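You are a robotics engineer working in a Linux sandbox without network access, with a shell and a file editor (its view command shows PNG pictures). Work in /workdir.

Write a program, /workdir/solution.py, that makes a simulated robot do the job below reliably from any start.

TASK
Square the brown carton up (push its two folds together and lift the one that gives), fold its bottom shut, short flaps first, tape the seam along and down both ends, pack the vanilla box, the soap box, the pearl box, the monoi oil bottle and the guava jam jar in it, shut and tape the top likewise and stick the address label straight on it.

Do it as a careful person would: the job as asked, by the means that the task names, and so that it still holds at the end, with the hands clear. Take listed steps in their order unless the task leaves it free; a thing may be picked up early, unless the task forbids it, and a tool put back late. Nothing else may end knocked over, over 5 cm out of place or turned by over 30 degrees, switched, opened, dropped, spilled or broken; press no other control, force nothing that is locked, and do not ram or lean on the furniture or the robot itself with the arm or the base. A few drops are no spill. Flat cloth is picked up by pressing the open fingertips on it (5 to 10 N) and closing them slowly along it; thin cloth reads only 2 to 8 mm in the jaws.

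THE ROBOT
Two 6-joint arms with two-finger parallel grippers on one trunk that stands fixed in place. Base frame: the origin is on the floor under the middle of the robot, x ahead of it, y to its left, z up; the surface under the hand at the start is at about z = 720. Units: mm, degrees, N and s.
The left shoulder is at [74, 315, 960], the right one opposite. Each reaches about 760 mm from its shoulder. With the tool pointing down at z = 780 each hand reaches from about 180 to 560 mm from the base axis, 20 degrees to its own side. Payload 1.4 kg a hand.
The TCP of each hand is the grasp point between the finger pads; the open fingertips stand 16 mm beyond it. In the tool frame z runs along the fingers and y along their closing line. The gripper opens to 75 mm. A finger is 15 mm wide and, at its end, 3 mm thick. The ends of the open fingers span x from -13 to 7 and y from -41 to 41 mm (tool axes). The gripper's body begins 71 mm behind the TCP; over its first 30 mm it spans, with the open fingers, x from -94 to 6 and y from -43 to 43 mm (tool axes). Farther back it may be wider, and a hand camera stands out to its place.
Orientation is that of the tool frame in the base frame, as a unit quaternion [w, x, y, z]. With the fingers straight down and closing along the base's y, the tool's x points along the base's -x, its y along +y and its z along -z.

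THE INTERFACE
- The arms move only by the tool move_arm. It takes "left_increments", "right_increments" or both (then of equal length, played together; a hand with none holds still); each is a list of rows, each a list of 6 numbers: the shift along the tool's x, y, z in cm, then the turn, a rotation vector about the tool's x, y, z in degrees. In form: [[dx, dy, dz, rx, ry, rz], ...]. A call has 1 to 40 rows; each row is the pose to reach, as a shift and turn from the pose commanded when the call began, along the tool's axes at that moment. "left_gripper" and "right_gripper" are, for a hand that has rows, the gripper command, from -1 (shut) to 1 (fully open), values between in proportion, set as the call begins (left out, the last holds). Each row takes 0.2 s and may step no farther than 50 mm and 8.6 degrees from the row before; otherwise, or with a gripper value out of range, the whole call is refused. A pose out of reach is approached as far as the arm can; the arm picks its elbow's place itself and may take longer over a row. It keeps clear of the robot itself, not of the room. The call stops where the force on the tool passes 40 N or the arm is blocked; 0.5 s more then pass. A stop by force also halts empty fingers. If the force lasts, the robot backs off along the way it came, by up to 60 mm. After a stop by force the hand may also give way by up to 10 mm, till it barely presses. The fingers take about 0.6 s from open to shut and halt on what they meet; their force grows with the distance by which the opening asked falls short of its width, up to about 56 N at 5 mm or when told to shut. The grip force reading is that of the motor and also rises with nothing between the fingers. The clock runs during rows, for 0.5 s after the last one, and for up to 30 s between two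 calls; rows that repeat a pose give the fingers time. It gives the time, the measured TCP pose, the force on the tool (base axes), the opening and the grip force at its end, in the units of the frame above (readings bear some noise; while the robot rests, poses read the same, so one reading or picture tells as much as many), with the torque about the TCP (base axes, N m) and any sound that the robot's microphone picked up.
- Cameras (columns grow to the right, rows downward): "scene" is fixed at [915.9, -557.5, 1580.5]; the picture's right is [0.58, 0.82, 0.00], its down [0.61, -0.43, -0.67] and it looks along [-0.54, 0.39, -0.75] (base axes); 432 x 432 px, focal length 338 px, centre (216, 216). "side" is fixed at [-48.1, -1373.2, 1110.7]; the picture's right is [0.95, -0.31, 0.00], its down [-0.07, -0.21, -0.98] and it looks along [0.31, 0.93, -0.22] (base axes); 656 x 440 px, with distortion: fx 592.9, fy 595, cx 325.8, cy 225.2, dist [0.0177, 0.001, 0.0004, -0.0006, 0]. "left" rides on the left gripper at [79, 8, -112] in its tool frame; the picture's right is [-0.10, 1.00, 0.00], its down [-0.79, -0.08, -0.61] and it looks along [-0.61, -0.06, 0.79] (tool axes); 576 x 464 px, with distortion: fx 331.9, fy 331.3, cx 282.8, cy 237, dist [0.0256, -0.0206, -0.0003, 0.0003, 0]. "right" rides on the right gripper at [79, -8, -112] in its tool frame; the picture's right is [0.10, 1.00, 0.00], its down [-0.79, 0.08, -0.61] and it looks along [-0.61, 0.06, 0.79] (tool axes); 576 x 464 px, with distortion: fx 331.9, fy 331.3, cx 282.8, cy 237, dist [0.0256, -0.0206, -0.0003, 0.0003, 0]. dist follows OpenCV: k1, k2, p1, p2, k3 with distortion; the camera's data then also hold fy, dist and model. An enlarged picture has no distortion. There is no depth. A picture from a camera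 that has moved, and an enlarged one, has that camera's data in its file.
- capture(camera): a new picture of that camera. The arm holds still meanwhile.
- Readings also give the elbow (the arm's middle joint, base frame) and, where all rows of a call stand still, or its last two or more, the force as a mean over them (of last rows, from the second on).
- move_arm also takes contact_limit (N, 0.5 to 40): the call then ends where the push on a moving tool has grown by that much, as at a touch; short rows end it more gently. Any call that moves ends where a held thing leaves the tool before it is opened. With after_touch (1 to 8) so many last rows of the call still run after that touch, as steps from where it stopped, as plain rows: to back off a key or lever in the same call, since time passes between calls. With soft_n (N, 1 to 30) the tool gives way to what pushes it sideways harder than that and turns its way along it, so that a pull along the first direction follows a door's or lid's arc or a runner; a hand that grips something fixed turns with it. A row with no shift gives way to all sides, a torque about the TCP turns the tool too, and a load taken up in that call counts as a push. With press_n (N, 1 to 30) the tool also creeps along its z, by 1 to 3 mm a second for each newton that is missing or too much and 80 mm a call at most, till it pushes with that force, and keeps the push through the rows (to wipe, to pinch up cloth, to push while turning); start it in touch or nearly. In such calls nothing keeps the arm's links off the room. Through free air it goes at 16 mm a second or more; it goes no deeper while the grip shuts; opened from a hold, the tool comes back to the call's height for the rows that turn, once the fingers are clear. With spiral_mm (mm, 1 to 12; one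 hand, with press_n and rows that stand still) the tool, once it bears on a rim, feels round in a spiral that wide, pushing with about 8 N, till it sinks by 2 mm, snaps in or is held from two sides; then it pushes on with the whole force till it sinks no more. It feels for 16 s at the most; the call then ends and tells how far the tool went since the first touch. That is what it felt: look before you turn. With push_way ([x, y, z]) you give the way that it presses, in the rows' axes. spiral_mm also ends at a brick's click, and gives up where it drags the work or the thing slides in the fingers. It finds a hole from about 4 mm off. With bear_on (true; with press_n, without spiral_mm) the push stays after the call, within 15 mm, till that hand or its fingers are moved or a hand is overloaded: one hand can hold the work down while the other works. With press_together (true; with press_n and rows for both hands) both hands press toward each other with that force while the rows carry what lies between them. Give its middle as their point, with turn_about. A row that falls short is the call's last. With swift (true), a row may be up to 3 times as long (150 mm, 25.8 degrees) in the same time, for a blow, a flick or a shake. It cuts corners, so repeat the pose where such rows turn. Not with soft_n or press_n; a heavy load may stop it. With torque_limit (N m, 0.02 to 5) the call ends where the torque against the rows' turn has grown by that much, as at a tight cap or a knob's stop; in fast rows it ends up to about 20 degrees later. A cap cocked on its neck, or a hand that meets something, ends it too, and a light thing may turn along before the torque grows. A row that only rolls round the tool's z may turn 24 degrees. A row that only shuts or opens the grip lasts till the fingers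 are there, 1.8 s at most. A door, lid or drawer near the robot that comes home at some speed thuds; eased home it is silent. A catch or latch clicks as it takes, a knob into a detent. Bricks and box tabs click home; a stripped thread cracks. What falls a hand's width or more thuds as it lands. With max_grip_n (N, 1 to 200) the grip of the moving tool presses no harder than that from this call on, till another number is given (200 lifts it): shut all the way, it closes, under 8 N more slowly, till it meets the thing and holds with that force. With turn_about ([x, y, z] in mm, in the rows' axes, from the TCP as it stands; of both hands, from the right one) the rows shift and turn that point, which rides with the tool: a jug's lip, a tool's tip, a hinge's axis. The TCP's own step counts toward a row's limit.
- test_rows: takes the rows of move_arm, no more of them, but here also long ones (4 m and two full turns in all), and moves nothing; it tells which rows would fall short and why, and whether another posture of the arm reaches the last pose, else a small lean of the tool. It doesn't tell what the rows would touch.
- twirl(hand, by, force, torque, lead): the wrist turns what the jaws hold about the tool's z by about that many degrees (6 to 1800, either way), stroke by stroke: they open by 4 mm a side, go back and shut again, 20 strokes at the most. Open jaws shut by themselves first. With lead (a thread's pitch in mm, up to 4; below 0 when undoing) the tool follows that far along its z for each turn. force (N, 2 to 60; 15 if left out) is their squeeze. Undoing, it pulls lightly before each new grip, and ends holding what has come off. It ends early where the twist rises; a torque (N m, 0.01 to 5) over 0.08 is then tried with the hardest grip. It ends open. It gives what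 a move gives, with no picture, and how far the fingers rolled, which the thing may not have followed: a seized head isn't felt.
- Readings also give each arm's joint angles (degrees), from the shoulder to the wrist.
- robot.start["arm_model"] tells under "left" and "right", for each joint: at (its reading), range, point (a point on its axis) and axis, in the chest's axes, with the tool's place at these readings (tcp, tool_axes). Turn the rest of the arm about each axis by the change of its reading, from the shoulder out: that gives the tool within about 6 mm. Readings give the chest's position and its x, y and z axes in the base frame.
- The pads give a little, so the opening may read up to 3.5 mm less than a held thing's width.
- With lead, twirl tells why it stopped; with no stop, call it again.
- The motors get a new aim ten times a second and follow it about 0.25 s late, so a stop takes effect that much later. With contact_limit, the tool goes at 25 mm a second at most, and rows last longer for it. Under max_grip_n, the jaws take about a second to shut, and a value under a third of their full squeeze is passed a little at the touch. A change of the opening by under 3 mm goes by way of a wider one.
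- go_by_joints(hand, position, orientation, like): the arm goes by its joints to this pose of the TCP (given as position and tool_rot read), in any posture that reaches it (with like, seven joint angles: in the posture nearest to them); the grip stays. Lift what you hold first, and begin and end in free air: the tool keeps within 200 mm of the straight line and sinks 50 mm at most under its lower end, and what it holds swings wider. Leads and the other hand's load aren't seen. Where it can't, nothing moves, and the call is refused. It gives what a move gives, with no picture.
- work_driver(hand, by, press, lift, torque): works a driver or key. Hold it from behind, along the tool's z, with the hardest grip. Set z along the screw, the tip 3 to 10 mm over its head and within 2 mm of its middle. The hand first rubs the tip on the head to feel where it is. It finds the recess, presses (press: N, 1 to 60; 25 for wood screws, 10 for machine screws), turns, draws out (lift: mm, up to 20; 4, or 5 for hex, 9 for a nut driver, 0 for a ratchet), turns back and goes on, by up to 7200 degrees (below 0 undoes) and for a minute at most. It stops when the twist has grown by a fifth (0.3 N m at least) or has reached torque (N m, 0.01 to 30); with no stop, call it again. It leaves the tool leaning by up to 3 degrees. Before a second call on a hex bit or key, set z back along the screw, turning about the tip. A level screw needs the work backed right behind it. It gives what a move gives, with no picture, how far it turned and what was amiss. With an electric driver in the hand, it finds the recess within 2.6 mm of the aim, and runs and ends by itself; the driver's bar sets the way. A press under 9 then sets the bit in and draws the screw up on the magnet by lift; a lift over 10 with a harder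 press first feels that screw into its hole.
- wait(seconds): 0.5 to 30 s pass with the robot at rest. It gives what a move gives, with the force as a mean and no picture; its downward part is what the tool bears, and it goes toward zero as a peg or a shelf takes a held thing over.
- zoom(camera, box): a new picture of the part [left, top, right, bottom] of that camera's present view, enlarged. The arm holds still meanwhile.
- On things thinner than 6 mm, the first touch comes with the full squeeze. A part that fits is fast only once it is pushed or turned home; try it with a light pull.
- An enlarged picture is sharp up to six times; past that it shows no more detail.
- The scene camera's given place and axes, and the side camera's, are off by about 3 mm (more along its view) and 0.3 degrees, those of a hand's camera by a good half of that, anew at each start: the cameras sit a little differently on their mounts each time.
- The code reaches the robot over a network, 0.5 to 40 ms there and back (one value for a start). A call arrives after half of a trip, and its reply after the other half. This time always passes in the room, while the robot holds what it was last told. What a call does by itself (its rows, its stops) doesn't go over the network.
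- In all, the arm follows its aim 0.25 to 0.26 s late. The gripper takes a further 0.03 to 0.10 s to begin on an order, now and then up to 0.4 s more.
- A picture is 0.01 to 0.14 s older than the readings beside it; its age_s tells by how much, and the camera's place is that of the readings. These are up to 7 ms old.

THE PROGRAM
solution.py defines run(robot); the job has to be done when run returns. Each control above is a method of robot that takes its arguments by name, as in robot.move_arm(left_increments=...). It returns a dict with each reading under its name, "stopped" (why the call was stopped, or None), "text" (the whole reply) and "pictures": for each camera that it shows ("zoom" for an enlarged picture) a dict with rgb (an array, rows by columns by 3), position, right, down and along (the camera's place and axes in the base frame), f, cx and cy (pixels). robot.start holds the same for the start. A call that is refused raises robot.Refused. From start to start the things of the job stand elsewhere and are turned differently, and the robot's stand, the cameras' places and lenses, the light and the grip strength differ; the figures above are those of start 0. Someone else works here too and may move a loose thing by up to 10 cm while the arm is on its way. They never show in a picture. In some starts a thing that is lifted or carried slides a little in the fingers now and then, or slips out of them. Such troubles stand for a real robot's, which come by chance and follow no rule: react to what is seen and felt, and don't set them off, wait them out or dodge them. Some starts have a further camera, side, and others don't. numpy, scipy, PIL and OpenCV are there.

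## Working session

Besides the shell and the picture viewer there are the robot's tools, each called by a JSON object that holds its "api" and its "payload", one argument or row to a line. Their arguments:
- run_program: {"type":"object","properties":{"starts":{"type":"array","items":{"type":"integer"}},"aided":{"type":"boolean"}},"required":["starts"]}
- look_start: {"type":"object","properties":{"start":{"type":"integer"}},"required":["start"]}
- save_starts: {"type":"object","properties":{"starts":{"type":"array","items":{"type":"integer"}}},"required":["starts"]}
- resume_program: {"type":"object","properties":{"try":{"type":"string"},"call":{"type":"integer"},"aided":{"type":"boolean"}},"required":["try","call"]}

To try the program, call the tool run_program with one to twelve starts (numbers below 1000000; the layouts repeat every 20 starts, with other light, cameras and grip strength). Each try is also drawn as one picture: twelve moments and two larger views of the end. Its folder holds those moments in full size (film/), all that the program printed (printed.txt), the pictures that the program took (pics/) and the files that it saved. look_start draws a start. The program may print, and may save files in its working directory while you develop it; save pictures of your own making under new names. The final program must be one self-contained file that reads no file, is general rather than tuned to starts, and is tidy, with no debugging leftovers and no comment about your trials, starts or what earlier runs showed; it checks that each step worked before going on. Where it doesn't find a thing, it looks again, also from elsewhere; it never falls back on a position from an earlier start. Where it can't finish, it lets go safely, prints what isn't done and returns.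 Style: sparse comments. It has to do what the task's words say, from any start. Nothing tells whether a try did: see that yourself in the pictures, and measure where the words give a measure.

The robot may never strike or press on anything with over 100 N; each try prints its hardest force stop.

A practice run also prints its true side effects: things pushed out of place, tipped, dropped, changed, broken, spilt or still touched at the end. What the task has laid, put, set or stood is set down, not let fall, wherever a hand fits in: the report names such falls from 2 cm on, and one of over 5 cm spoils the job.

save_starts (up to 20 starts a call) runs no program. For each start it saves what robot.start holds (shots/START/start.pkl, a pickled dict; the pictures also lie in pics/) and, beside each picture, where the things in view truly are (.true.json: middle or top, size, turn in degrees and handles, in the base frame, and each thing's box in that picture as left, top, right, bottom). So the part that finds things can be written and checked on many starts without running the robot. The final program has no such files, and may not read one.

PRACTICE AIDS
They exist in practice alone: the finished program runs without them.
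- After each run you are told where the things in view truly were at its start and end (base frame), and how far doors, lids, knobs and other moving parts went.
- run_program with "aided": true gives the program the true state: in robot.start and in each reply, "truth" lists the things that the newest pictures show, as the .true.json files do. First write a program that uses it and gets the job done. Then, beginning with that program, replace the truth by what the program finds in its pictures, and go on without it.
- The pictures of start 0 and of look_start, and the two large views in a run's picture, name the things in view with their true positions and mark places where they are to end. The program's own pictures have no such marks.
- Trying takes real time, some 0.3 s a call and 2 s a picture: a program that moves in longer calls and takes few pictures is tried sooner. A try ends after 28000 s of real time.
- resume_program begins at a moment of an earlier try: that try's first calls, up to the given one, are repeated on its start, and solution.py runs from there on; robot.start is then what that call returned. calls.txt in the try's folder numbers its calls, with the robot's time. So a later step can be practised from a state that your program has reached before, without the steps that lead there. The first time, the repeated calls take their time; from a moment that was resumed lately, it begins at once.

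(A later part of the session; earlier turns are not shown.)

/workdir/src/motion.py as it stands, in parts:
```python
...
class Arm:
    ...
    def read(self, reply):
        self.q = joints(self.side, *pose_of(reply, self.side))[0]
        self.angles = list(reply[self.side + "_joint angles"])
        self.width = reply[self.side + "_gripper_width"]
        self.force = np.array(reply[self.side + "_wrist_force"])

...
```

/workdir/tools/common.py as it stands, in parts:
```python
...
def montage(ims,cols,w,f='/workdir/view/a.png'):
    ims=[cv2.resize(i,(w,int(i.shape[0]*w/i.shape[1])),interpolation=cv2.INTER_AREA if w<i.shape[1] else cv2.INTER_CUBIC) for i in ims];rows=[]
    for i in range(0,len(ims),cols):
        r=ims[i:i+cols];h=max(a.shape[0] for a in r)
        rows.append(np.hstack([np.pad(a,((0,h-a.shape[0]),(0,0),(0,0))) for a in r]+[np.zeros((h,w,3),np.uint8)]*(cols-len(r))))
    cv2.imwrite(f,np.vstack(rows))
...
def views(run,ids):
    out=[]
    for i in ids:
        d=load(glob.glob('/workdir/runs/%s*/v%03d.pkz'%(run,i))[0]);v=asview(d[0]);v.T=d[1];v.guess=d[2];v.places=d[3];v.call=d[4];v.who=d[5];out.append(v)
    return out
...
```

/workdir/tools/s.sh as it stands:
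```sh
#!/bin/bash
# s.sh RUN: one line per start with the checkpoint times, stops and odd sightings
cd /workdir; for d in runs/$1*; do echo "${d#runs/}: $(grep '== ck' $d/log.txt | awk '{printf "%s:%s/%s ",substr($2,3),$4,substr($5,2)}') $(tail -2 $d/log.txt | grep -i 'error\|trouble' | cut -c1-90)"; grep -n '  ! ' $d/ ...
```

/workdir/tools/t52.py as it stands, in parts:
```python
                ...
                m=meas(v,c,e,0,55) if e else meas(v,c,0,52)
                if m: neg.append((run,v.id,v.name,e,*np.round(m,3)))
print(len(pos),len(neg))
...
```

```bash
cd /workdir && cat src/motion.py src/eyes.py
```

```text
# Moving

FRICTION = vec(0.18, 0.55, 0.58, 0.55, 0.55, 0.3)
STIFFNESS = vec(80, 80, 80, 10, 10, 10) * np.pi / 180
BACKLASH = 0.08
MOST_LEAD = 93
ROWS = 40
BODY = ((25, 0, 828), (138, 426, 30)), ((0, 0, 1200), (40, 40, 400)), ((60, 300, 920), (50, 50, 70)), ((60, -300, 920), (50, 50, 70))
NOTHING = np.zeros((0, 4))


def each(value, side):
    return value[side] if isinstance(value, dict) else value


def true_pose(side, q, lag, cal):
    """cal: six joint offsets, the shift and tilt of the arm's base, and the shift and turn of the camera on its mount."""
    p, R, _ = forward(side, q + cal[:6] - BACKLASH * lag)
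    tilt = rx(cal[9]) @ ry(cal[10])
    return (p - base(side)) @ tilt.T + base(side) + cal[6:9], tilt @ R


def home_pose(side, swing):
    turn = rz(SIGN[side] * swing)
    return base(side) + turn @ vec(175, 180 * SIGN[side], 50), turn @ down(-25 * SIGN[side], 10)


class Arm:
    """One arm: its calibration, what it was last told and where it truly is."""

    def __init__(self, side, reply):
        self.side = side
        self.cal = np.zeros(17)
        self.lag = np.zeros(6)
        self.bias = np.zeros(6)
        self.thing = self.load = self.push = self.hold = None
        self.held, self.gripped, self.unsure = NOTHING, 0.0, False
        self.read(reply)
        self.told = pose_of(reply, side)
        self.aim = self.pose

    def read(self, reply):
        self.q = joints(self.side, *pose_of(reply, self.side))[0]
        self.angles = list(reply[self.side + "_joint angles"])
        self.width = reply[self.side + "_gripper_width"]
        self.force = np.array(reply[self.side + "_wrist_force"])

    @property
    def pose(self):
        return true_pose(self.side, self.q, self.lag, self.cal)

    @property
    def miss(self):
        return self.pose[0] - self.aim[0]

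    @property
    def laden(self):
        """Whether its load bends the arm so much that its camera is off."""
        return self.load is not None and self.load[0][2] > 2

    def joints(self, p, R):
        tilt = rx(self.cal[9]) @ ry(self.cal[10])
        q, spare = joints(self.side, (p - base(self.side) - self.cal[6:9]) @ tilt + base(self.side), tilt.T @ R)
        return q - self.cal[:6], spare

    def motor(self, p, R):
        return self.joints(p, R)[0]

    def margin(self, p, R):
        """The least distance from a limit, in degrees; negative out of reach."""
        q, spare = self.joints(p, R)
        return np.minimum(spare / 2, np.minimum(q - LIMITS[:, 0], LIMITS[:, 1] - q).min(-1))

    def balls(self, pose=None, width=None, held=NOTHING):
        p, R = pose or self.pose
        hand = np.vstack([hand_balls(self.width if width is None else width), self.held, held])
        return np.concatenate([link_balls(self.side, joints(self.side, p, R)[0]), placed(hand, p, R)], -2)

    def give(self, q, R, *loads):
        """How far the soft joints must be led to bear a load or to push; each is (force, point of the tool)."""
        J, lead = jacobian(self.side, q), np.zeros(6)
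        for force, point in filter(None, loads):
            lead += (J[:3].T @ force * 180 / np.pi + J[3:].T @ np.cross(R @ point, force)) / 1000 / STIFFNESS
        return lead

    def lead(self, pose, *loads):
        """How far the command lies beyond the pose; the robot takes too long a lead for a blocked arm."""
        q = self.motor(*pose)
        return np.linalg.norm(jacobian(self.side, q)[:3] @ self.give(q, pose[1], *loads))

    def order(self, p, R):
        q = self.motor(p, R)
        self.lag = np.clip(self.lag + (q - self.motor(*self.aim)) / 0.2, -1, 1)
        self.aim = (p, R)
        give = self.give(q, R, self.load, self.push) * MOST_LEAD / max(self.lead(self.aim, self.load, self.push), MOST_LEAD)
        q = q + (FRICTION + BACKLASH) * self.lag + self.bias + give
        return forward(self.side, np.clip(q, LIMITS[:, 0] + 0.3, LIMITS[:, 1] - 0.3))[:2]


class Mover:
    """Moves the arms to true poses and keeps them clear of what is known to stand about."""

    def __init__(self, robot):
        self.robot = robot
        self.arm = {side: Arm(side, robot.start) for side in SIGN}
        self.left, self.right = self.arm["left"], self.arm["right"]
        self.blocks = {"robot": [(vec(*centre), np.eye(3), vec(*half)) for centre, half in BODY]}
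        self.homes = {side: home_pose(side, 0) for side in SIGN}
        self.dice = np.random.default_rng(0)

    def take(self, reply):
        for arm in self.arm.values():
            arm.read(reply)
        return reply

    def wait(self, seconds):
        self.take(self.robot.wait(seconds=seconds))

    def in_steps(self, orders):
        """The commanded poses, with more between them where a row would be too long."""
        poses = {side: [self.arm[side].told] + path for side, path in orders.items()}
        fine = {side: [] for side in poses}
        for k in range(min(map(len, orders.values()))):
            n = int(np.ceil(max(max(d / 48, a / 8.3, 1) for d, a in (apart(p[k], p[k + 1]) for p in poses.values()))))
            for side, p in poses.items():
                fine[side] += [between(p[k], p[k + 1], (i + 1) / n) for i in range(n)]
        return fine

    def increments(self, orders):
        steps = {side: [relative(self.arm[side].told, pose) for pose in path[:ROWS]] for side, path in orders.items()}
        return {side + "_increments": [np.r_[p / 10, rotvec(R)].tolist() for p, R in rows] for side, rows in steps.items()}

    def leave_out_short(self, orders):
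        """Replaces each row that would fall short by the one before it."""
        text = self.robot.test_rows(**self.increments(orders))["text"]
        for side, rows in re.findall(r"(left|right) hand would fall short: row ([\d, ]+)", text):
            for k in map(int, rows.replace(",", " ").split()):
                orders[side][k - 1] = orders[side][k - 2] if k > 1 else self.arm[side].told

    def after_stop(self, reply, moving, going_on):
        """A stop makes the measured pose the commanded one, for both arms."""
        for side, arm in self.arm.items():
            arm.told = pose_of(reply, side)
        for side, arm in self.arm.items():
            if side not in moving and arm.push:
                self.send({side: [arm.order(*arm.aim)]}, {}, {})
            elif not going_on:
                arm.aim, arm.bias = arm.pose, np.zeros(6)

    def send(self, orders, grip, options):
        """Plays commanded poses; False if the robot stopped short of their end."""
        goals, cuts = {side: path[-1] for side, path in orders.items()}, 0
        options = dict(options, **{side + "_gripper": float(np.clip(width / 37.5 - 1, -1, 1)) for side, width in grip.items()})
        while all(orders.values()) and cuts < 5:
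            orders = self.in_steps(orders)
            reply = self.take(self.robot.move_arm(**self.increments(orders), **options))
            ended = re.search(r"(?:stopped in|as far as the arm can:) row (\d+)", reply["text"])
            done, stop = int(ended.group(1)) if ended else ROWS, reply["stopped"] or ""
            short = dict(re.findall(r"(left|right) hand out of reach.*?short by ([\d.]+) mm", reply["text"]))
            for side, path in orders.items():
                arm = self.arm[side]
                before, last = ([arm.told] + path[:done])[-2:]
                arm.told = between(last, before, min(float(short.get(side, 0)) / max(apart(last, before)[0], 0.1), 1))
                arm.unsure |= side in short
            if stop:
                self.after_stop(reply, orders, "held thing left" in stop)
            for arm in (self.arm[side] for side in orders):
                if len(arm.held) and arm.width < arm.gripped - 6:
                    arm.aim = arm.pose
                    raise Slipped("a thing has slipped out of the %s hand" % arm.side)
            if stop and "held thing left" not in stop:
                return False
            orders = {side: path[min(done, len(path)) - bool(stop):] for side, path in orders.items()}
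            cuts += bool(short or stop)
            if short and all(orders.values()):
                self.leave_out_short(orders)
        lost = [self.arm[side] for side, goal in goals.items() if apart(self.arm[side].told, goal)[0] > 10]
        for arm in lost:
            arm.aim, arm.bias = arm.pose, np.zeros(6)
        return not lost

    def resume_track(self, arm):
        """After a row that fell short, only a move by the joints tells what the arm is commanded to."""
        pose = forward(arm.side, arm.q)[:2]
        x, y, z, w = Rotation.from_matrix(pose[1]).as_quat()
        try:
            self.take(self.robot.go_by_joints(hand=arm.side, position=pose[0].tolist(), orientation=[w, x, y, z], like=arm.angles))
            arm.told, arm.aim, arm.unsure = pose, arm.pose, False
        except self.robot.Refused:
            pass

    def move(self, left=None, right=None, speed=150, turn=35, grip=None, hold=0, **options):
        """Takes the tools through their waypoints, in step with each other."""
        paths = {side: [self.arm[side].aim] + (path if isinstance(path, list) else [path])
                 for side, path in (("left", left), ("right", right)) if path is not None}
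        longest = max(map(len, paths.values()))
        paths = {side: path + path[-1:] * (longest - len(path)) for side, path in paths.items()}
        times = np.cumsum([0] + [max(max(d / speed, a / turn, 1e-4) for d, a in (apart(p[k], p[k + 1]) for p in paths.values()))
                                 for k in range(longest - 1)])
        orders = {side: [] for side in paths}
        for t in np.linspace(0, times[-1], int(np.ceil(times[-1] / 0.2)) + 1)[1:]:
            k = min(np.searchsorted(times, t - 1e-9), longest - 1) - 1
            for side, path in paths.items():
                orders[side].append(self.arm[side].order(*between(path[k], path[k + 1], (t - times[k]) / (times[k + 1] - times[k]))))
        return self.send({side: rows + rows[-1:] * hold for side, rows in orders.items()}, grip or {}, options)

    def go(self, side, path, width=None, **options):
        return self.move(**{side: path}, grip=None if width is None else {side: width}, **options)

    def grip(self, side, width, force=200):
        self.send({side: [self.arm[side].told] * 4}, {side: width}, {"max_grip_n": force})
        self.arm[side].gripped = self.arm[side].width
        return self.arm[side].width

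    def settle(self, *sides, tol=1.5):
        """Takes out what is left between the aim and the pose reached; for free air only."""
        for _ in range(2):
            todo = {}
            for side in sides:
                arm = self.arm[side]
                d, a = apart(arm.pose, arm.aim)
                if d > tol or a > tol / 2:
                    miss = arm.motor(*arm.aim) + BACKLASH * arm.lag - arm.q
                    arm.bias = np.clip(arm.bias + miss, -6, 6)
                    arm.lag = np.where(abs(miss) > 0.1, np.sign(miss), arm.lag)
                    todo[side] = arm.aim
            if todo:
                self.move(**todo)

    def relax(self, *sides):
        for side in sides or SIGN:
            self.arm[side].push = None

    def clearance(self, balls, skip=(), also=()):
        """For each pose, an arm's gap to the table, to the things about and to its own upper part."""
        own, balls = gap(balls[..., 1:6:2, :], balls[..., 19:, :]), balls[..., 6:, :]
        body = balls[..., :13 + len(PALM), :] if "table" in skip else balls
        return np.min([own, (body[..., 2] - body[..., 3]).min(-1) - TABLE, self.distance(balls, skip, also)], 0)

    def distance(self, balls, skip=(), also=()):
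        return block_gap(balls, [block for name, blocks in self.blocks.items() if name not in skip for block in blocks] + list(also))

    def room(self, paths, width=0, skip=("carton", "table"), alone=False, also=(), held=NOTHING):
        """How well the poses suit, in mm: the least of reach, clearance and the gap between the arms."""
        poses = {side: stack(path) for side, path in paths.items()}
        least = min(2.5 * self.arm[side].margin(*pose).min() for side, pose in poses.items())
        if least < -10:
            return least - 30
        balls = {side: self.arm[side].balls(pose, each(width, side), held if side == list(paths)[-1] else NOTHING) for side, pose in poses.items()}
        for some in balls.values():
            least = min(least, self.clearance(some, skip, also).min())
        if not alone:
            pair = [balls[side] if side in balls else self.arm[side].balls() for side in SIGN]
            least = min(least, gap(*pair).min() - 30)
        return least

    def room_to_push(self, side, pose, push):
        """The robot refuses a command that comes near its body, and the command for a push lies well beyond the pose."""
        arm = self.arm[side]
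        q = arm.motor(*pose)
        commands = forward(side, q + np.linspace(0, 1, 5)[:, None] * arm.give(q, pose[1], push))[:2]
        return min(block_gap(arm.balls(commands, 0)[:, 6:], self.blocks["robot"]).min() + 3, (MOST_LEAD + 26 - arm.lead(pose, push)) / 2)

    def choose(self, score, *ranges, enough=12, cost=None):
        """The best of all combinations, and its room: room counts up to enough, less the cost.

        A score may yield several rooms, the quick ones first; the least counts. Options early in their ranges cost less.
        """
        cost = cost or (lambda *option: 0.4 * sum(list(values).index(value) for values, value in zip(ranges, option)))
        best, chosen = -np.inf, None
        for option in sorted(itertools.product(*ranges), key=lambda option: cost(*option)):
            price, room = cost(*option), np.inf
            if enough - price <= best:
                break
            rooms = score(*option)
            for part in [rooms] if np.isscalar(rooms) else rooms:
                room = min(room, part)
                if room - price <= best:
                    break
            else:
                best, chosen = min(room, enough) - price, (option, room)
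        return chosen

    def way(self, side, goal, width, skip):
        """Poses of a free way to the goal, straight in the joints between up to two turning points."""
        arm, other = self.arm[side], self.arm[OTHER[side]].balls()
        a, b = joints(side, *arm.aim)[0], joints(side, *goal)[0]

        def sample(vias, n=7):
            nodes = np.vstack([a, vias, b])
            return np.vstack([np.linspace(nodes[k], nodes[k + 1], n + 1)[1:] for k in range(3)])

        def cost(vias):
            q = np.vstack([a, sample(vias)])
            p, R, _ = forward(side, q)
            balls = arm.balls((p, R), width)
            free = np.minimum(self.clearance(balls, skip), gap(balls[:, ::2], other[::2]) - 35)
            steps = np.linalg.norm(np.diff(p, axis=0), axis=1) + 1.5 * np.linalg.norm(np.diff(q, axis=0), axis=1)
            run = np.r_[0, np.cumsum(steps)]
            need = np.minimum(32, np.minimum(free[0] + 0.15 * run, free[-1] + 0.15 * (run[-1] - run)))
            short = np.maximum(need - free, 0).max() + np.maximum(3 - arm.margin(p, R)[1:-1], 0).max()
            return 40 * short + run[-1] + 3 * max(steps.max() - 90, 0), short

        def raised(pose, up):
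            lean = leaning(heading(pose[0] - base(side)), up / 8)
            return joints(side, pose[0] + up * Z, lean @ pose[1])[0]

        best = np.array([a + (b - a) / 3, b + (a - b) / 3])
        value, short = cost(best)
        if short > 1:
            tries = [np.array([raised(arm.aim, u), raised(goal, v)]) for u in (10, 70, 140, 220) for v in (10, 70, 140, 220)]
            for k in range(240):
                if k >= len(tries) and short < 1 and k > 40:
                    break
                vias = tries[k] if k < len(tries) else best + self.dice.normal(size=(2, 6)) * self.dice.choice([4, 10, 22])
                vias = np.clip(vias, LIMITS[:, 0] + 6, LIMITS[:, 1] - 12)
                found = cost(vias)
                if found[0] < value:
                    best, (value, short) = vias, found
        return list(zip(*forward(side, sample(best))[:2]))[:-1] + [goal]

    def travel(self, side, goal, width=None, skip=(), speed=230, turn=45):
        arm = self.arm[side]
        arm.push, arm.bias = None, np.zeros(6)
        for attempt in range(4):
            if arm.unsure:
                self.resume_track(arm)
            if not self.go(side, self.way(side, goal, max(arm.width, width or 0), skip), width, speed=speed, turn=turn):
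                self.go(side, shifted(arm.aim, vec(-15, 25 * SIGN[side], 25)))
            elif attempt or np.linalg.norm(arm.miss) < 16:
                return
            else:
                arm.unsure = True
        raise Trouble("the %s arm found no free way" % side)

    def arrive(self, goals, width=None):
        """Brings one hand or both to their goals, with the other arm out of the way."""
        def clear(side):
            return gap(self.arm[side].balls(goals[side], each(width, side)), self.arm[OTHER[side]].balls())

        order = sorted(goals, key=clear, reverse=True)
        if clear(order[0]) < 90 and not self.arm[OTHER[order[0]]].push:
            self.home(OTHER[order[0]])
        for side in order:
            self.travel(side, goals[side], each(width, side))

    def home(self, *sides):
        for side in sorted(sides or SIGN, key=lambda s: -self.arm[s].aim[0][1] * SIGN[s]):
            if apart(self.arm[side].aim, self.homes[side])[0] > 20:
                self.travel(side, self.homes[side])


# Cameras and calibration

HAND_SHAPES = (np.array([(7, 0, 16), (-13, 0, 16), (7, 3, 16), (-13, 3, 16), (7, 10, -20), (7, 0, -62), (7, 28, -62), (-60, 0, -35),
                         (-60, 14, -35), (-100, 0, -55), (-100, 28, -62)], float), corners((vec(-44, 0, -80), np.eye(3), vec(54, 46, 20))))
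CAL_SPREAD = vec(0.5, 0.5, 0.5, 2.2, 0.9, 1.4, 12, 12, 12, 0.5, 0.7, 1.7, 1.7, 1.7, 0.2, 0.2, 0.2)


def camera_pose(side, q, lag, mount, cal):
    p, R = true_pose(side, q, lag, cal)
    return p + R @ (mount[0] + cal[11:14]), R @ from_rotvec(cal[14:]) @ mount[1]


class Looker(Mover):
    def __init__(self, robot):
        super().__init__(robot)
        self.scene = View(robot.start["pictures"]["scene"], "scene")
        self.scene_error = np.zeros(6)
        self.mount = {}
        for side in SIGN:
            view, (p, R) = View(robot.start["pictures"][side], side), pose_of(robot.start, side)
            self.mount[side] = R.T @ (view.p - p), R.T @ view.R
            self.homes[side] = home_pose(side, max((0, 17, 35, 55), key=lambda swing: self.in_sight(side, swing) - swing / 1000))

    def in_sight(self, side, swing):
        """How much of the room in which the carton stands the scene camera sees past a resting arm."""
        view = View(self.robot.start["pictures"]["scene"], "scene")
        view.hide_balls(self.arm[side].balls(home_pose(side, swing), 75))
        return view.at(view.clear, np.mgrid[230:561:33, -220:161:38, 730:921:38].reshape(3, -1).T).mean()

    def masked(self, view):
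        for side, arm in self.arm.items():
            if side == view.name:
                p, R = arm.pose
                for shape in (HAND_SHAPES[0] + arm.width / 2 * Y, (HAND_SHAPES[0] + arm.width / 2 * Y) * [1, -1, 1], HAND_SHAPES[1]):
                    view.hide(p + shape @ R.T, 9)
                view.hide_balls(placed(arm.held, p, R))
            else:
                view.hide_balls(arm.balls())
        return view

    def zoom(self, point, radius):
        """An enlarged picture of the scene camera, about that point."""
        whole = self.scene
        half = np.clip(radius * whole.scale(point), whole.size[1] / 12, whole.size[1] / 2) * whole.size / whole.size[1]
        middle = np.clip(whole.project(point), half, whole.size - half)
        box = [int(round(v)) for v in (*(middle - half), *(middle + half))]
        view = View(self.robot.zoom(camera="scene", box=box)["pictures"]["zoom"], "scene")
        view.p, view.R = nudged((view.p, view.R), self.scene_error)
        return self.masked(view)

    def shoot(self, side):
        arm = self.arm[side]
        view = View(self.robot.capture(camera=side)["pictures"][side], side)
        view.state = arm.q, arm.lag, self.mount[side]
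        view.p, view.R = camera_pose(side, *view.state, arm.cal)
        return self.masked(view)

    def facing(self, side, point, R, distance):
        """The pose with these axes from which the hand's camera has the point just above the fingers."""
        offset, axes = self.mount[side]
        return point - R @ (offset + distance * unit(axes @ vec(0, -0.3, 1))), R

    def lookout(self, side, point, distance, turn=0, pitch=5):
        way = heading(point - base(side)) + turn

        def pose(extra, lean, far):
            return self.facing(side, point, down(way + extra, pitch + lean), distance + far)

        def score(*option):
            return self.room({side: [pose(*option)]}, 75, (), True)

        return pose(*self.choose(score, (0, -20, 20, -40, 40, -65, 65), (0, -12, 12, 25, -25), (0, -40, 50, 100, 160), enough=45,
                                 cost=lambda extra, lean, far: 0.1 * abs(extra) + 0.2 * abs(lean) + 0.05 * abs(far))[0])

    def look(self, side, point, distance=300, turn=0, pitch=5):
        self.arrive({side: self.lookout(side, point, distance, turn, pitch)}, 75)
        return self.shoot(side)


def locate_camera(view, carton):
    """Puts the camera where the carton's edges say; gives the information on its pose, or None."""
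    blocks, pose, x = carton.blocks(), (view.p, view.R), np.zeros(6)
    hand = view.name in SIGN
    for reach in (60, 40, 24, 14, 8, 4, 3, 3) if hand else (12, 6, 4, 3, 3):
        edges = Edges(view, blocks, spacing=8).match(reach)
        if len(edges.uv) < 40:
            return None
        x, H = solve(lambda x: edges.miss(blocks, nudged(pose, x)), edges.weight, x, np.zeros(6),
                     vec(9, 9, 9, 3, 3, 3) / (1 if hand else 3), max(reach / 3, 1.0))
        view.p, view.R = nudged(pose, x)
    return H if edges.hits(1.5)[edges.outer].mean() > 0.5 else None


def calibrate(sightings, carton):
    """Fits both arms, the scene camera and the carton's place to where each picture of it was truly taken from."""
    noise = np.diag(vec(0.9, 0.9, 0.9, 0.17, 0.17, 0.17) ** 2)
    whiten = [np.linalg.cholesky(np.linalg.inv(np.linalg.inv(H + 1e-6 * np.eye(6)) + noise * (view.name in SIGN))).T
              for view, _, H in sightings]
    spread = np.r_[CAL_SPREAD, CAL_SPREAD, 3.5, 3.5, 3.5, 0.3, 0.3, 0.3, 30, 30, 5]
    rest = {side: joints(side, vec(350, 270 * s, 800), down())[0] for side, s in SIGN.items()}

    def miss(x):
        cal, turn, out = {"left": x[:17], "right": x[17:34]}, rz(x[42]), []
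        for (view, given, _), W in zip(sightings, whiten):
            model = camera_pose(view.name, *view.state, cal[view.name]) if view.name in SIGN else nudged(given, x[34:40])
            seen = carton.centre + vec(*x[40:42], 0) + turn @ (view.p - carton.centre), turn @ view.R
            out.append(W @ difference(model, seen))
        return np.concatenate(out + [(true_pose(side, q, 0, cal[side])[0] - forward(side, q)[0]) / 2 for side, q in rest.items()])

    x = np.zeros(43)
    for soft in (30, 8, 3):
        x, _ = solve(miss, np.full(len(miss(x)), soft ** 2), x, np.zeros(43), spread, soft, 2)
    return {"left": x[:17], "right": x[17:34]}, x[34:40], carton.moved(carton.place + x[40:])
```

```bash
cd /workdir && sed -i 's/if m: neg.append/if m and (not e or c.stance=="legs"): neg.append/' tools/t52.py && python3 tools/t52.py 078 077 076 | grep '^neg '; grep -n "seal\|take_gun\|pick\|fetch\|GUN\|find \|grip\|  ! " runs/078_start80/log.txt | sed -n '/ck05\|== 5/,$p' | cut -c1-190 | sed -n '22,90p'
```

```text
neg 077_start73 54 right -1 0.346 0.018 0.05
neg 078_start80 52 scene 1 0.257 0.012 0.045
neg 078_start81 55 scene 1 0.657 0.006 0.041
neg 078_start89 87 scene 1 0.248 0.012 0.04
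neg 078_start89 59 scene 1 0.31 0.004 0.039
neg 078_start80 51 right -1 0.424 0.004 0.038
neg 077_start67 62 scene 0 0.7 0.007 0.036
neg 076_start63 59 scene 0 0.831 0.005 0.036
neg 078_start95 52 scene 1 0.529 -0.009 0.034
neg 078_start82 52 scene 1 0.293 -0.001 0.033
205:  ! 397.3 ['heard: rip']
207:  ! 399.1 ['heard: rip']
209:  ! 401.6 ['heard: snap']
212:m213 t406 seal l e0,-1,0 F-2,1,-1 T[-175,16,33 b2] R[-166,-2,31] 
221:  choose take_gun/plan_slant ['22'] 11
223:  find tape gun [ 413.  -374.8   10.4] 0.53 v[53]
224:m227 t434 take_gun/pick r e-1,0,0 F1,-2,2  
225:m228 t435 take_gun/pick r e-1,0,0 F0,-1,1  
226:  grip right 21.8
227:m230 t438 take_gun/pick r e1,0,-1 F1,0,-5 w21  blue=418,-373,789,10,0
228:m231 t439 take_gun/pick r e6,-2,4 F0,-1,-2 w27  blue=419,-374,814,12,34
232:  GUN v56 q0.01 T[150,105,97 b-32] R[147,-30,61]
235:m241 t467 fetch_gun/put r e43,-14,23 F-1,-1,3 w21  blue=463,-386,769,9,11
239:  ! 471.3 ['stopped in row 1 (right hand): the force on the tool passed its limit at 40 N (the readings are from after the stop); the commanded pose is now the measured one']
240:m246 t473 fetch_gun/put r e-2,0,-2 F0,1,-2  
241:  choose take_gun/plan_slant ['22'] 10
243:  find tape gun [ 423.1 -376.1   10.2] 0.56 v[57]
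244:m249 t475 take_gun/pick r e-4,1,-2 F1,0,0  
245:m250 t476 pick/settle r e1,0,-1 F0,0,0  
246:m251 t477 take_gun/pick r e1,0,0 F0,-1,1  
247:  grip right 21.9
248:m253 t480 take_gun/pick r e4,-1,1 F1,0,-5 w21  blue=430,-374,790,10,0
249:m254 t481 take_gun/pick r e2,0,0 F-1,0,-6 w21  blue=428,-374,848,10,0
251:  ! 486.4 ['heard: thud', 'stopped in row 15 (right hand): the held thing left the tool; the commanded pose is now the measured one']
255:  find tape gun [ 540.  -503.9  -88.9] 0.34 v[58, 59]
256:  choose take_gun/plan_slant ['22'] 10
258:  find tape gun [ 551.4 -504.  -108.3] 0.35 v[60]
259:  find tape gun [ 523.9 -571.3   36.9] 0.37 v[60, 61]
260:  choose take_gun/plan_slant ['34'] -0
262:  find tape gun [ 528.8 -573.6   43.8] 0.50 v[62]
263:m268 t514 take_gun/pick r e-2,0,1 F-3,2,0  
264:m269 t514 pick/settle r e-1,1,-4 F-1,0,2  
265:m270 t515 pick/settle r e-3,3,-6 F-2,3,5  
266:m271 t517 take_gun/pick r e1,0,17 F-1,-1,12  vani=470,-604,739,152,6
267:  grip right 0.0
268:m274 t521 take_gun/pick r e-6,7,-29 F3,-4,0  vani=463,-623,733,171,0
269:  choose take_gun/plan_slant ['34'] -38
271:  find tape gun [ 530.5 -574.5   47.4] 0.54 v[63]
272:m277 t526 take_gun/pick r e-8,7,-4 F3,-2,0  
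273:m278 t527 pick/settle r e-14,12,-3 F4,-3,1  
274:m279 t528 pick/settle r e-15,13,-6 F2,-3,6  
275:m280 t529 take_gun/pick r e-14,12,18 F-4,1,12  
276:  grip right 0.3
277:  ! 532.0 ['stopped in row 1 (right hand): the force on the tool passed its limit at 40 N (the readings are from after the stop); the commanded pose is now the measured one']
278:m283 t533 take_gun/pick r e-15,13,-11 F2,0,0  vani=461,-631,733,162,0
279:  choose take_gun/plan_slant ['28'] -53
282:  find tape gun [ 529.9 -569.2   37.9] 0.50 v[64]
283:m288 t541 take_gun/pick r e-3,1,-9 F2,-2,0  
284:m289 t542 pick/settle r e2,-2,10 F5,-4,-2  
285:m290 t543 pick/settle r e-3,3,-7 F-3,2,0  
286:m291 t544 take_gun/pick r e1,0,10 F-2,2,2  
287:m292 t545 pick/settle r e2,0,5 F-3,2,3  
288:m293 t546 pick/settle r e3,1,4 F-4,4,5  
289:  grip right 0.0
290:m296 t551 take_gun/pick r e-3,-1,-23 F1,-1,1  
291:  choose take_gun/plan_slant ['34'] -1
293:  find tape gun [ 531.  -573.1   45.2] 0.52 v[65]
294:m299 t555 take_gun/pick r e-1,0,9 F-1,0,0  
295:m300 t556 pick/settle r e-6,5,-6 F-1,1,0  
296:m301 t557 pick/settle r e-6,6,-6 F-1,0,0  
297:m302 t558 take_gun/pick r e0,2,8 F0,0,3  
298:m303 t559 pick/settle r e2,-1,10 F-1,1,5  
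299:m304 t560 pick/settle r e-4,8,-5 F2,0,1  
300:  grip right 0.0
301:m307 t564 take_gun/pick r e-10,6,-34 F-1,1,-1  
302:  choose take_gun/plan_slant ['34'] -44
305:  find tape gun [ 537.  -574.2   51.5] 0.52 v[66]
306:m312 t572 take_gun/pick r e-21,17,-2 F-1,1,1  
307:m313 t573 pick/settle r e-21,21,-3 F-1,1,0  
```

```bash
cd /workdir && tools/s.sh 078 200 5 | cut -c1-260 | grep -v "^078_start8[1-6]"
```

```text
078_start80: 01:48/84 02:79/163 03:101/192 04:126/245 05:140/272  
239:  ! 471.3 ['stopped in row 1 (right hand): the force on the tool passed its limit at 40 N (the readings are from after the stop); the commanded pose is now the measured one']
251:  ! 486.4 ['heard: thud', 'stopped in row 15 (right hand): the held thing left the tool; the commanded pose is now the measured one']
277:  ! 532.0 ['stopped in row 1 (right hand): the force on the tool passed its limit at 40 N (the readings are from after the stop); the commanded pose is now the measured one']
66:  SAW v28 93/94 lying [405.2 -79.7  -0.4] w94 -4,-2,0,-7 0,-1,0,0 off 10 
219:  SAW v50 92 legs [ 427.8 -108.3    8.5] w92 90,90,90,90 0,0,2,0 off 13 
69:  SAW v31 82/85/92/92 lying [ 358.1 -135.     0.4] w93 0,0,1,1 1,1,1,5 off 100 
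292:  SAW v67 83 upright [ 390.8  -15.2 -106.3] w86 4,4,-4,-2 90,90,90,90 off 14 
454:  SAW v92 89 upright [410.8   6.3 -87.8] w88 0,2,0,-3 90,90,90,90 off 12 
287:  ! 544.9 ["right hand out of reach, approached as far as the arm can: row 6 (row 6: the arm would meet the robot's body; short by 7.0 mm and 0.0 degrees)"]
93:  SAW v35 85/93 legs [458.    1.9  89.7] w90 0,0,0,3 4,0,0,2 off 100 
133:  SAW v45 95 legs [475.1 -70.2  45.1] w93 1,90,2,91 0,0,-1,0 off 10 
484:  SAW v95 88 upright [468.6   5.8 -87.7] w88 -2,3,3,-1 90,90,90,90 off 14 
524:  SAW v105 86 upright [ 459.2 -149.2   -3. ] w88 2,85,-1,91 90,90,90,90 off 15 
263:  ! 485.2 ["right hand out of reach, approached as far as the arm can: row 6 (row 6: the arm would meet the robot's body; short by 4.0 mm and 0.0 degrees)"]
66:  SAW v28 97/97 lying [ 505.5 -129.1    0.2] w94 2,-2,-2,1 0,-1,-1,-1 off 11 
505:  SAW v103 40/44/51/59/56/59/85 upright [422.1   2.7 -86.5] w88 -2,86,0,90 90,90,90,90 off 100 
70:  SAW v31 79/75/91/90 lying [427.3 -53.1   1.2] w93 -4,0,0,0 -1,-1,1,0 off 100 
222:  SAW v53 87 legs [ 423.8 -127.3    2.5] w93 90,90,90,90 0,3,3,-1 off 11 
74:  SAW v32 93/89 lying [483.4 -26.1   4. ] w93 -3,0,3,-2 0,0,2,0 off 15 
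228:  SAW v54 95 legs [ 434.5 -137.     3. ] w92 90,90,90,90 1,1,1,0 off 14 
452:  SAW v101 43/39/37/60/60/60 upright [408.7  -1.8 -88.2] w88 -1,86,0,89 90,90,90,90 off 100 
078_start88: 01:48/83 02:79/164 03:108/209 04:133/263 05:162/318 06:250/486 07:275/536 08:432/753 09:445/768 10:470/820 11:485/869 12:570/1020 13:570/1020 14:625/1111  
625:  ! 1090.2 ['stopped in row 2 (right hand): the force on the tool passed its limit at 40 N (the readings are from after the stop); the commanded pose is now the measured one']
66:  SAW v28 93/92 lying [500.8 -74.5   2.2] w95 -2,2,0,0 -2,-1,-1,0 off 19 
93:  SAW v35 93/95 legs [462.9   2.3  81.8] w94 0,0,-2,2 4,0,1,2 off 100 
133:  SAW v45 90 legs [481.5 -66.7  40.1] w92 1,89,2,90 0,0,-1,0 off 10 
241:  SAW v57 88 legs [ 461.7 -139.2    4.3] w93 90,90,90,90 0,6,2,2 off 11 
309:  SAW v71 89 upright [490.    2.7 -94.9] w89 0,4,2,-2 90,90,90,90 off 10 
078_start89: 01:48/86 02:79/167 03:101/198 04:126/248 05:140/275  
66:  SAW v28 97/97 lying [441.2  55.1  24.6] w93 -2,0,0,7 0,-1,-1,-2 off 14 
572:  SAW v85 83 legs [425.8 -81.3  12.7] w92 90,90,90,90 1,0,0,0 off 10 
078_start92: 01:47/77 02:78/160 03:100/190 04:125/241 05:140/268 06:223/434 07:248/484 08:406/709 09:420/725 10:445/778 11:460/818 12:543/974 13:543/974 14:594/1070  
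219:  SAW v50 84 legs [ 438.8 -111.9    8.5] w92 90,90,90,90 0,1,1,-4 off 15 
429:  SAW v85 85 upright [423.3   9.4 -87.3] w88 -3,1,1,-1 90,90,90,90 off 15 
469:  SAW v95 88 upright [462.4 -96.2   3.3] w88 -2,85,-2,89 90,90,90,90 off 17 
078_start94: 01:48/81 02:79/160 03:101/189 04:126/248 05:140/276 06:250/477 07:276/531 08:448/796 09:462/812 10:486/863 11:501/904 12:588/1060 13:588/1060 14:640/1146  
168:  ! 348.3 ['heard: thud', 'stopped in row 21 (right hand): the held thing left the tool; the commanded pose is now the measured one']
619:  ! 1073.2 ['stopped in row 1 (left hand): the force on the tool passed its limit at 40 N (the readings are from after the stop); the commanded pose is now the measured one']
66:  SAW v28 96/96 lying [405.2  16.5   0.6] w94 0,-2,-2,2 -2,-2,0,1 off 12 
187:  SAW v51 20/94/94 legs [403.9  -7.   11.8] w92 53,88,54,91 0,2,0,0 off 64 
078_start95: 01:48/87 02:79/166 03:100/196 04:125/259 05:140/288 06:221/442 07:246/492 08:393/700 09:407/715 10:430/767 11:457/822 12:539/974 13:559/994 14:608/1078  
588:  ! 1006.5 ['stopped in row 1 (left hand): the force on the tool passed its limit at 40 N (the readings are from after the stop); the commanded pose is now the measured one']
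```

```bash
cd /workdir && cat > tools/t53.py <<'EOF'
exec(open('/workdir/tools/common.py').read())
ims=[]
for v in views('078_start80',(56,58,59,60,61,62)):
    im=v.rgb[:,:,::-1].copy()
    print(v.id,v.T['blue tape gun'])
    ims.append(im)
montage(ims,3,640)
EOF
python3 tools/t53.py | cut -c1-400; sed -n '612,632p' runs/078_start88/log.txt | cut -c1-170; sed -n '612,622p' runs/078_start94/log.txt | cut -c1-170;  sed -n '580,592p' runs/078_start95/log.txt | cut -c1-170; sed -n '160,200p' runs/078_start94/log.txt | cut -c1-170
```

```text
56 {'name': 'blue tape gun', 'centre': [559.0, -64.0, 1141.0], 'size': [307.0, 125.0, 58.0], 'yaw': 62.0, 'tilt': 122, 'foot_top_z': [986.0, 1296.0], 'handles': [[514.0, -120.0, 1203.0]], 'n': 236}
58 {'name': 'blue tape gun', 'centre': [428.0, -374.0, 849.0], 'size': [307.0, 125.0, 58.0], 'yaw': 10.0, 'tilt': 0, 'foot_top_z': [819.0, 878.0], 'handles': [[338.0, -407.0, 849.0]], 'n': 255}
59 {'name': 'blue tape gun', 'centre': [428.0, -374.0, 849.0], 'size': [307.0, 125.0, 58.0], 'yaw': 10.0, 'tilt': 0, 'foot_top_z': [819.0, 878.0], 'handles': [[338.0, -407.0, 849.0]], 'n': 255}
60 {'name': 'blue tape gun', 'centre': [521.0, -515.0, 749.0], 'size': [307.0, 125.0, 58.0], 'yaw': -51.0, 'tilt': 0, 'foot_top_z': [720.0, 778.0], 'handles': [[449.0, -453.0, 749.0]], 'n': 264}
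61 {'name': 'blue tape gun', 'centre': [521.0, -515.0, 749.0], 'size': [307.0, 125.0, 58.0], 'yaw': -51.0, 'tilt': 0, 'foot_top_z': [720.0, 778.0], 'handles': [[449.0, -453.0, 749.0]], 'n': 265}
62 {'name': 'blue tape gun', 'centre': [521.0, -515.0, 749.0], 'size': [307.0, 125.0, 58.0], 'yaw': -51.0, 'tilt': 0, 'foot_top_z': [720.0, 778.0], 'handles': [[449.0, -453.0, 749.0]], 'n': 267}
m592 t1059 label/lay_label r e-5,-2,0 F2,-1,11  
m594 t1064 label/lay_label l e-1,1,-5 F1,-3,0  addr=477,-61,836,-91,2
m595 t1065 label/lay_label l e-2,-1,-4 F1,-4,-1  
m596 t1069 home/travel l e1,-2,-1 F1,0,-2  
m597 t1070 label/lay_label r e1,2,-5 F-3,-1,0  
m598 t1074 home/travel r e-2,2,1 F1,-1,3  
m600 t1078 arrive/travel l e21,-19,8 F-3,3,-1  
m602 t1080 arrive/travel l e26,-22,13 F-1,2,0  
m604 t1084 home/travel l e-3,-3,1 F1,2,2  
  find label [481.9 -61.6  -1.9] 0.36 v[116, 117]
  choose label/press_label ['60', '36', '60'] 80
m605 t1088 press_label/travel r e-3,0,2 F-4,-1,-1  
m606 t1089 label/press_label r e-1,0,1 F1,0,2  
  ! 1090.2 ['stopped in row 2 (right hand): the force on the tool passed its limit at 40 N (the readings are from after the stop); the commanded pose is now the measured 
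m607 t1090 label/press_label r e0,0,0 F1,1,0  pear=542,-137,745,-94,0 soap=545,-68,741,-5,0
m608 t1090 label/press_label r e-4,1,-7 F0,0,-1  
m609 t1091 label/press_label r e-3,-1,-5 F3,1,0  
m610 t1093 label/press_label r e-8,-4,0 F0,-1,13  
m611 t1094 label/press_label r e-4,-2,-9 F-1,0,-2  
m612 t1095 label/press_label r e-4,0,-7 F3,0,0  
m613 t1096 label/press_label r e-8,-3,-1 F-3,-2,12  
  choose take_label/plan_label ['-12', '90'] 11
m589 t1066 arrive/travel l e0,0,-3 F0,1,2  
  find label [567.4 395.3  -0.2] 0.58 v[112]
m591 t1068 label/take_label l e0,0,1 F0,0,2  
m592 t1069 label/take_label l e2,0,2 F-2,0,2  coco=790,470,748,180,0
m593 t1070 take_label/settle l e-1,-2,-3 F-1,-1,-1  
m594 t1071 take_label/settle l e-1,0,-1 F0,1,2  
  ! 1073.2 ['stopped in row 1 (left hand): the force on the tool passed its limit at 40 N (the readings are from after the stop); the commanded pose is now the measured o
  grip left 0.6
m596 t1077 label/take_label l e-1,-1,-9 F1,-1,-2  addr=521,392,877,-94,44
m597 t1079 home/travel r e0,-3,-3 F-1,3,-2  cart=714,80,853,-90,0
== ck13 call 559 t994 cpu 2 07:42:15
== 13 label
  choose take_label/plan_label ['0', '90'] 14
m560 t1000 arrive/travel l e-1,-1,-2 F2,0,-2  
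  find label [589.  425.4   8.3] 0.53 v[116]
m562 t1002 label/take_label l e0,-1,1 F0,-1,2  
m563 t1003 take_label/settle l e0,0,0 F0,-1,1  
m564 t1004 label/take_label l e1,1,1 F-1,-1,0  
  ! 1006.5 ['stopped in row 1 (left hand): the force on the tool passed its limit at 40 N (the readings are from after the stop); the commanded pose is now the measured o
  grip left 0.4
m566 t1010 label/take_label l e-3,0,-11 F0,-1,-2  addr=542,416,875,-81,44
m567 t1013 arrive/travel l e-2,2,-4 F0,0,2 w0  addr=433,72,904,-104,42
  SAW v118 76 upright [406.   37.2 -14.9] w87 90,90,90,90 90,90,90,90 off 1 
m171 t333 pick/settle r e-3,0,-2 F1,0,0  
m172 t334 take_gun/pick r e-5,0,-3 F-1,0,2  
m173 t335 pick/settle r e3,-1,1 F0,1,-2  
m174 t335 pick/settle r e-2,2,0 F2,1,-2  
  grip right 21.8
m176 t338 take_gun/pick r e0,2,-1 F0,0,-7 w21  blue=427,-267,788,11,0
m177 t339 take_gun/pick r e1,3,1 F0,-1,-6 w21  blue=427,-267,849,11,0
m178 t342 arrive/travel l e0,-2,4 F-1,3,-2  
  ! 348.3 ['heard: thud', 'stopped in row 21 (right hand): the held thing left the tool; the commanded pose is now the measured one']
m180 t354 home/travel l e0,-3,0 F0,1,0  blue=522,-207,749,-27,0 brow=387,72,861,-166,90 btf=0
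m182 t357 find_fallen_gun/find_dropped r e-1,0,3 F-2,1,-2  
m183 t360 arrive/travel r e-1,-1,0 F0,0,0  
  find tape gun [ 522.9 -205.5  -26.8] 0.38 v[47, 48]
  choose take_gun/plan_slant ['34'] -42
m186 t366 arrive/travel r e0,-3,1 F2,0,1  brow=389,79,861,-168,90
  find tape gun [ 524.4 -207.3  -26. ] 0.49 v[49]
m188 t367 take_gun/pick r e0,0,4 F-2,-1,0  
m189 t368 pick/settle r e2,-1,0 F0,1,2  
m190 t369 pick/settle r e1,-1,-3 F-1,-2,0  
m191 t370 take_gun/pick r e-2,-1,-4 F0,0,1  
m192 t371 pick/settle r e0,0,-3 F-1,-1,-1  
m193 t371 pick/settle r e-5,-3,0 F0,0,-1  
  grip right 22.0
m195 t374 take_gun/pick r e0,0,-1 F0,0,-6 w22  blue=525,-207,788,-26,0
m196 t375 take_gun/pick r e0,-2,1 F0,0,-6 w22  blue=525,-207,850,-26,0
m197 t382 arrive/travel r e-3,1,3 F1,0,-4 w22 T[134,-69,69 b-2] R[142,0,75] 
m198 t387 arrive/travel l e0,-1,0 F-1,3,-2 T[134,-69,69 b-2] R[142,0,74] 
  SAW v51 20/94/94 legs [403.9  -7.   11.8] w92 53,88,54,91 0,2,0,0 off 64 
m201 t391 arrive/travel l e2,-3,2 F2,-2,2 T[133,-69,69 b-2] R[136,-80,74] 
m202 t393 arrive/travel r e-4,2,7 F-4,-1,-5 w22 T[141,15,75 b-9] R[144,2,79] 
  SAW v53 95/95 legs [403.9  -7.6  11.9] w92 53,88,53,90 0,2,0,0 off 1 
  GUN v54 q0.31 T[141,14,75 b-9] R[148,11,74]
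  choose plan_straddle/plan_beside ['0', '55'] 22
m206 t397 tape/roll r e-3,2,5 F-4,-1,-6 w22 T[144,5,30 b-6] R[151,2,30] 
m207 t398 tape/settle r e1,-2,1 F2,0,-3 w22 T[147,0,26 b-6] R[154,-3,26] 
m208 t399 tape/settle r e2,-1,-6 F-5,-1,-7 w22 T[146,-1,18 b-6] R[152,-3,17] 
m209 t400 tape/shut_long l e1,-1,1 F0,0,0 T[148,-1,17 b-6] R[152,-3,17] 
m210 t401 shut_long/settle l e-1,1,-1 F0,-1,1 T[148,-1,17 b-6] R[152,-3,17] 
m211 t402 shut_long/settle l e1,1,-1 F-1,1,-1 T[148,-1,17 b-6] R[152,-3,17] 
m212 t403 tape/shut_long l e1,0,1 F0,0,0 T[149,0,17 b-6] R[152,-3,17] 
m213 t404 tape/shut_long l e-2,2,-4 F0,-1,5 T[146,0,17 b-6] R[152,-2,17] bbf=68 fbf=65
```

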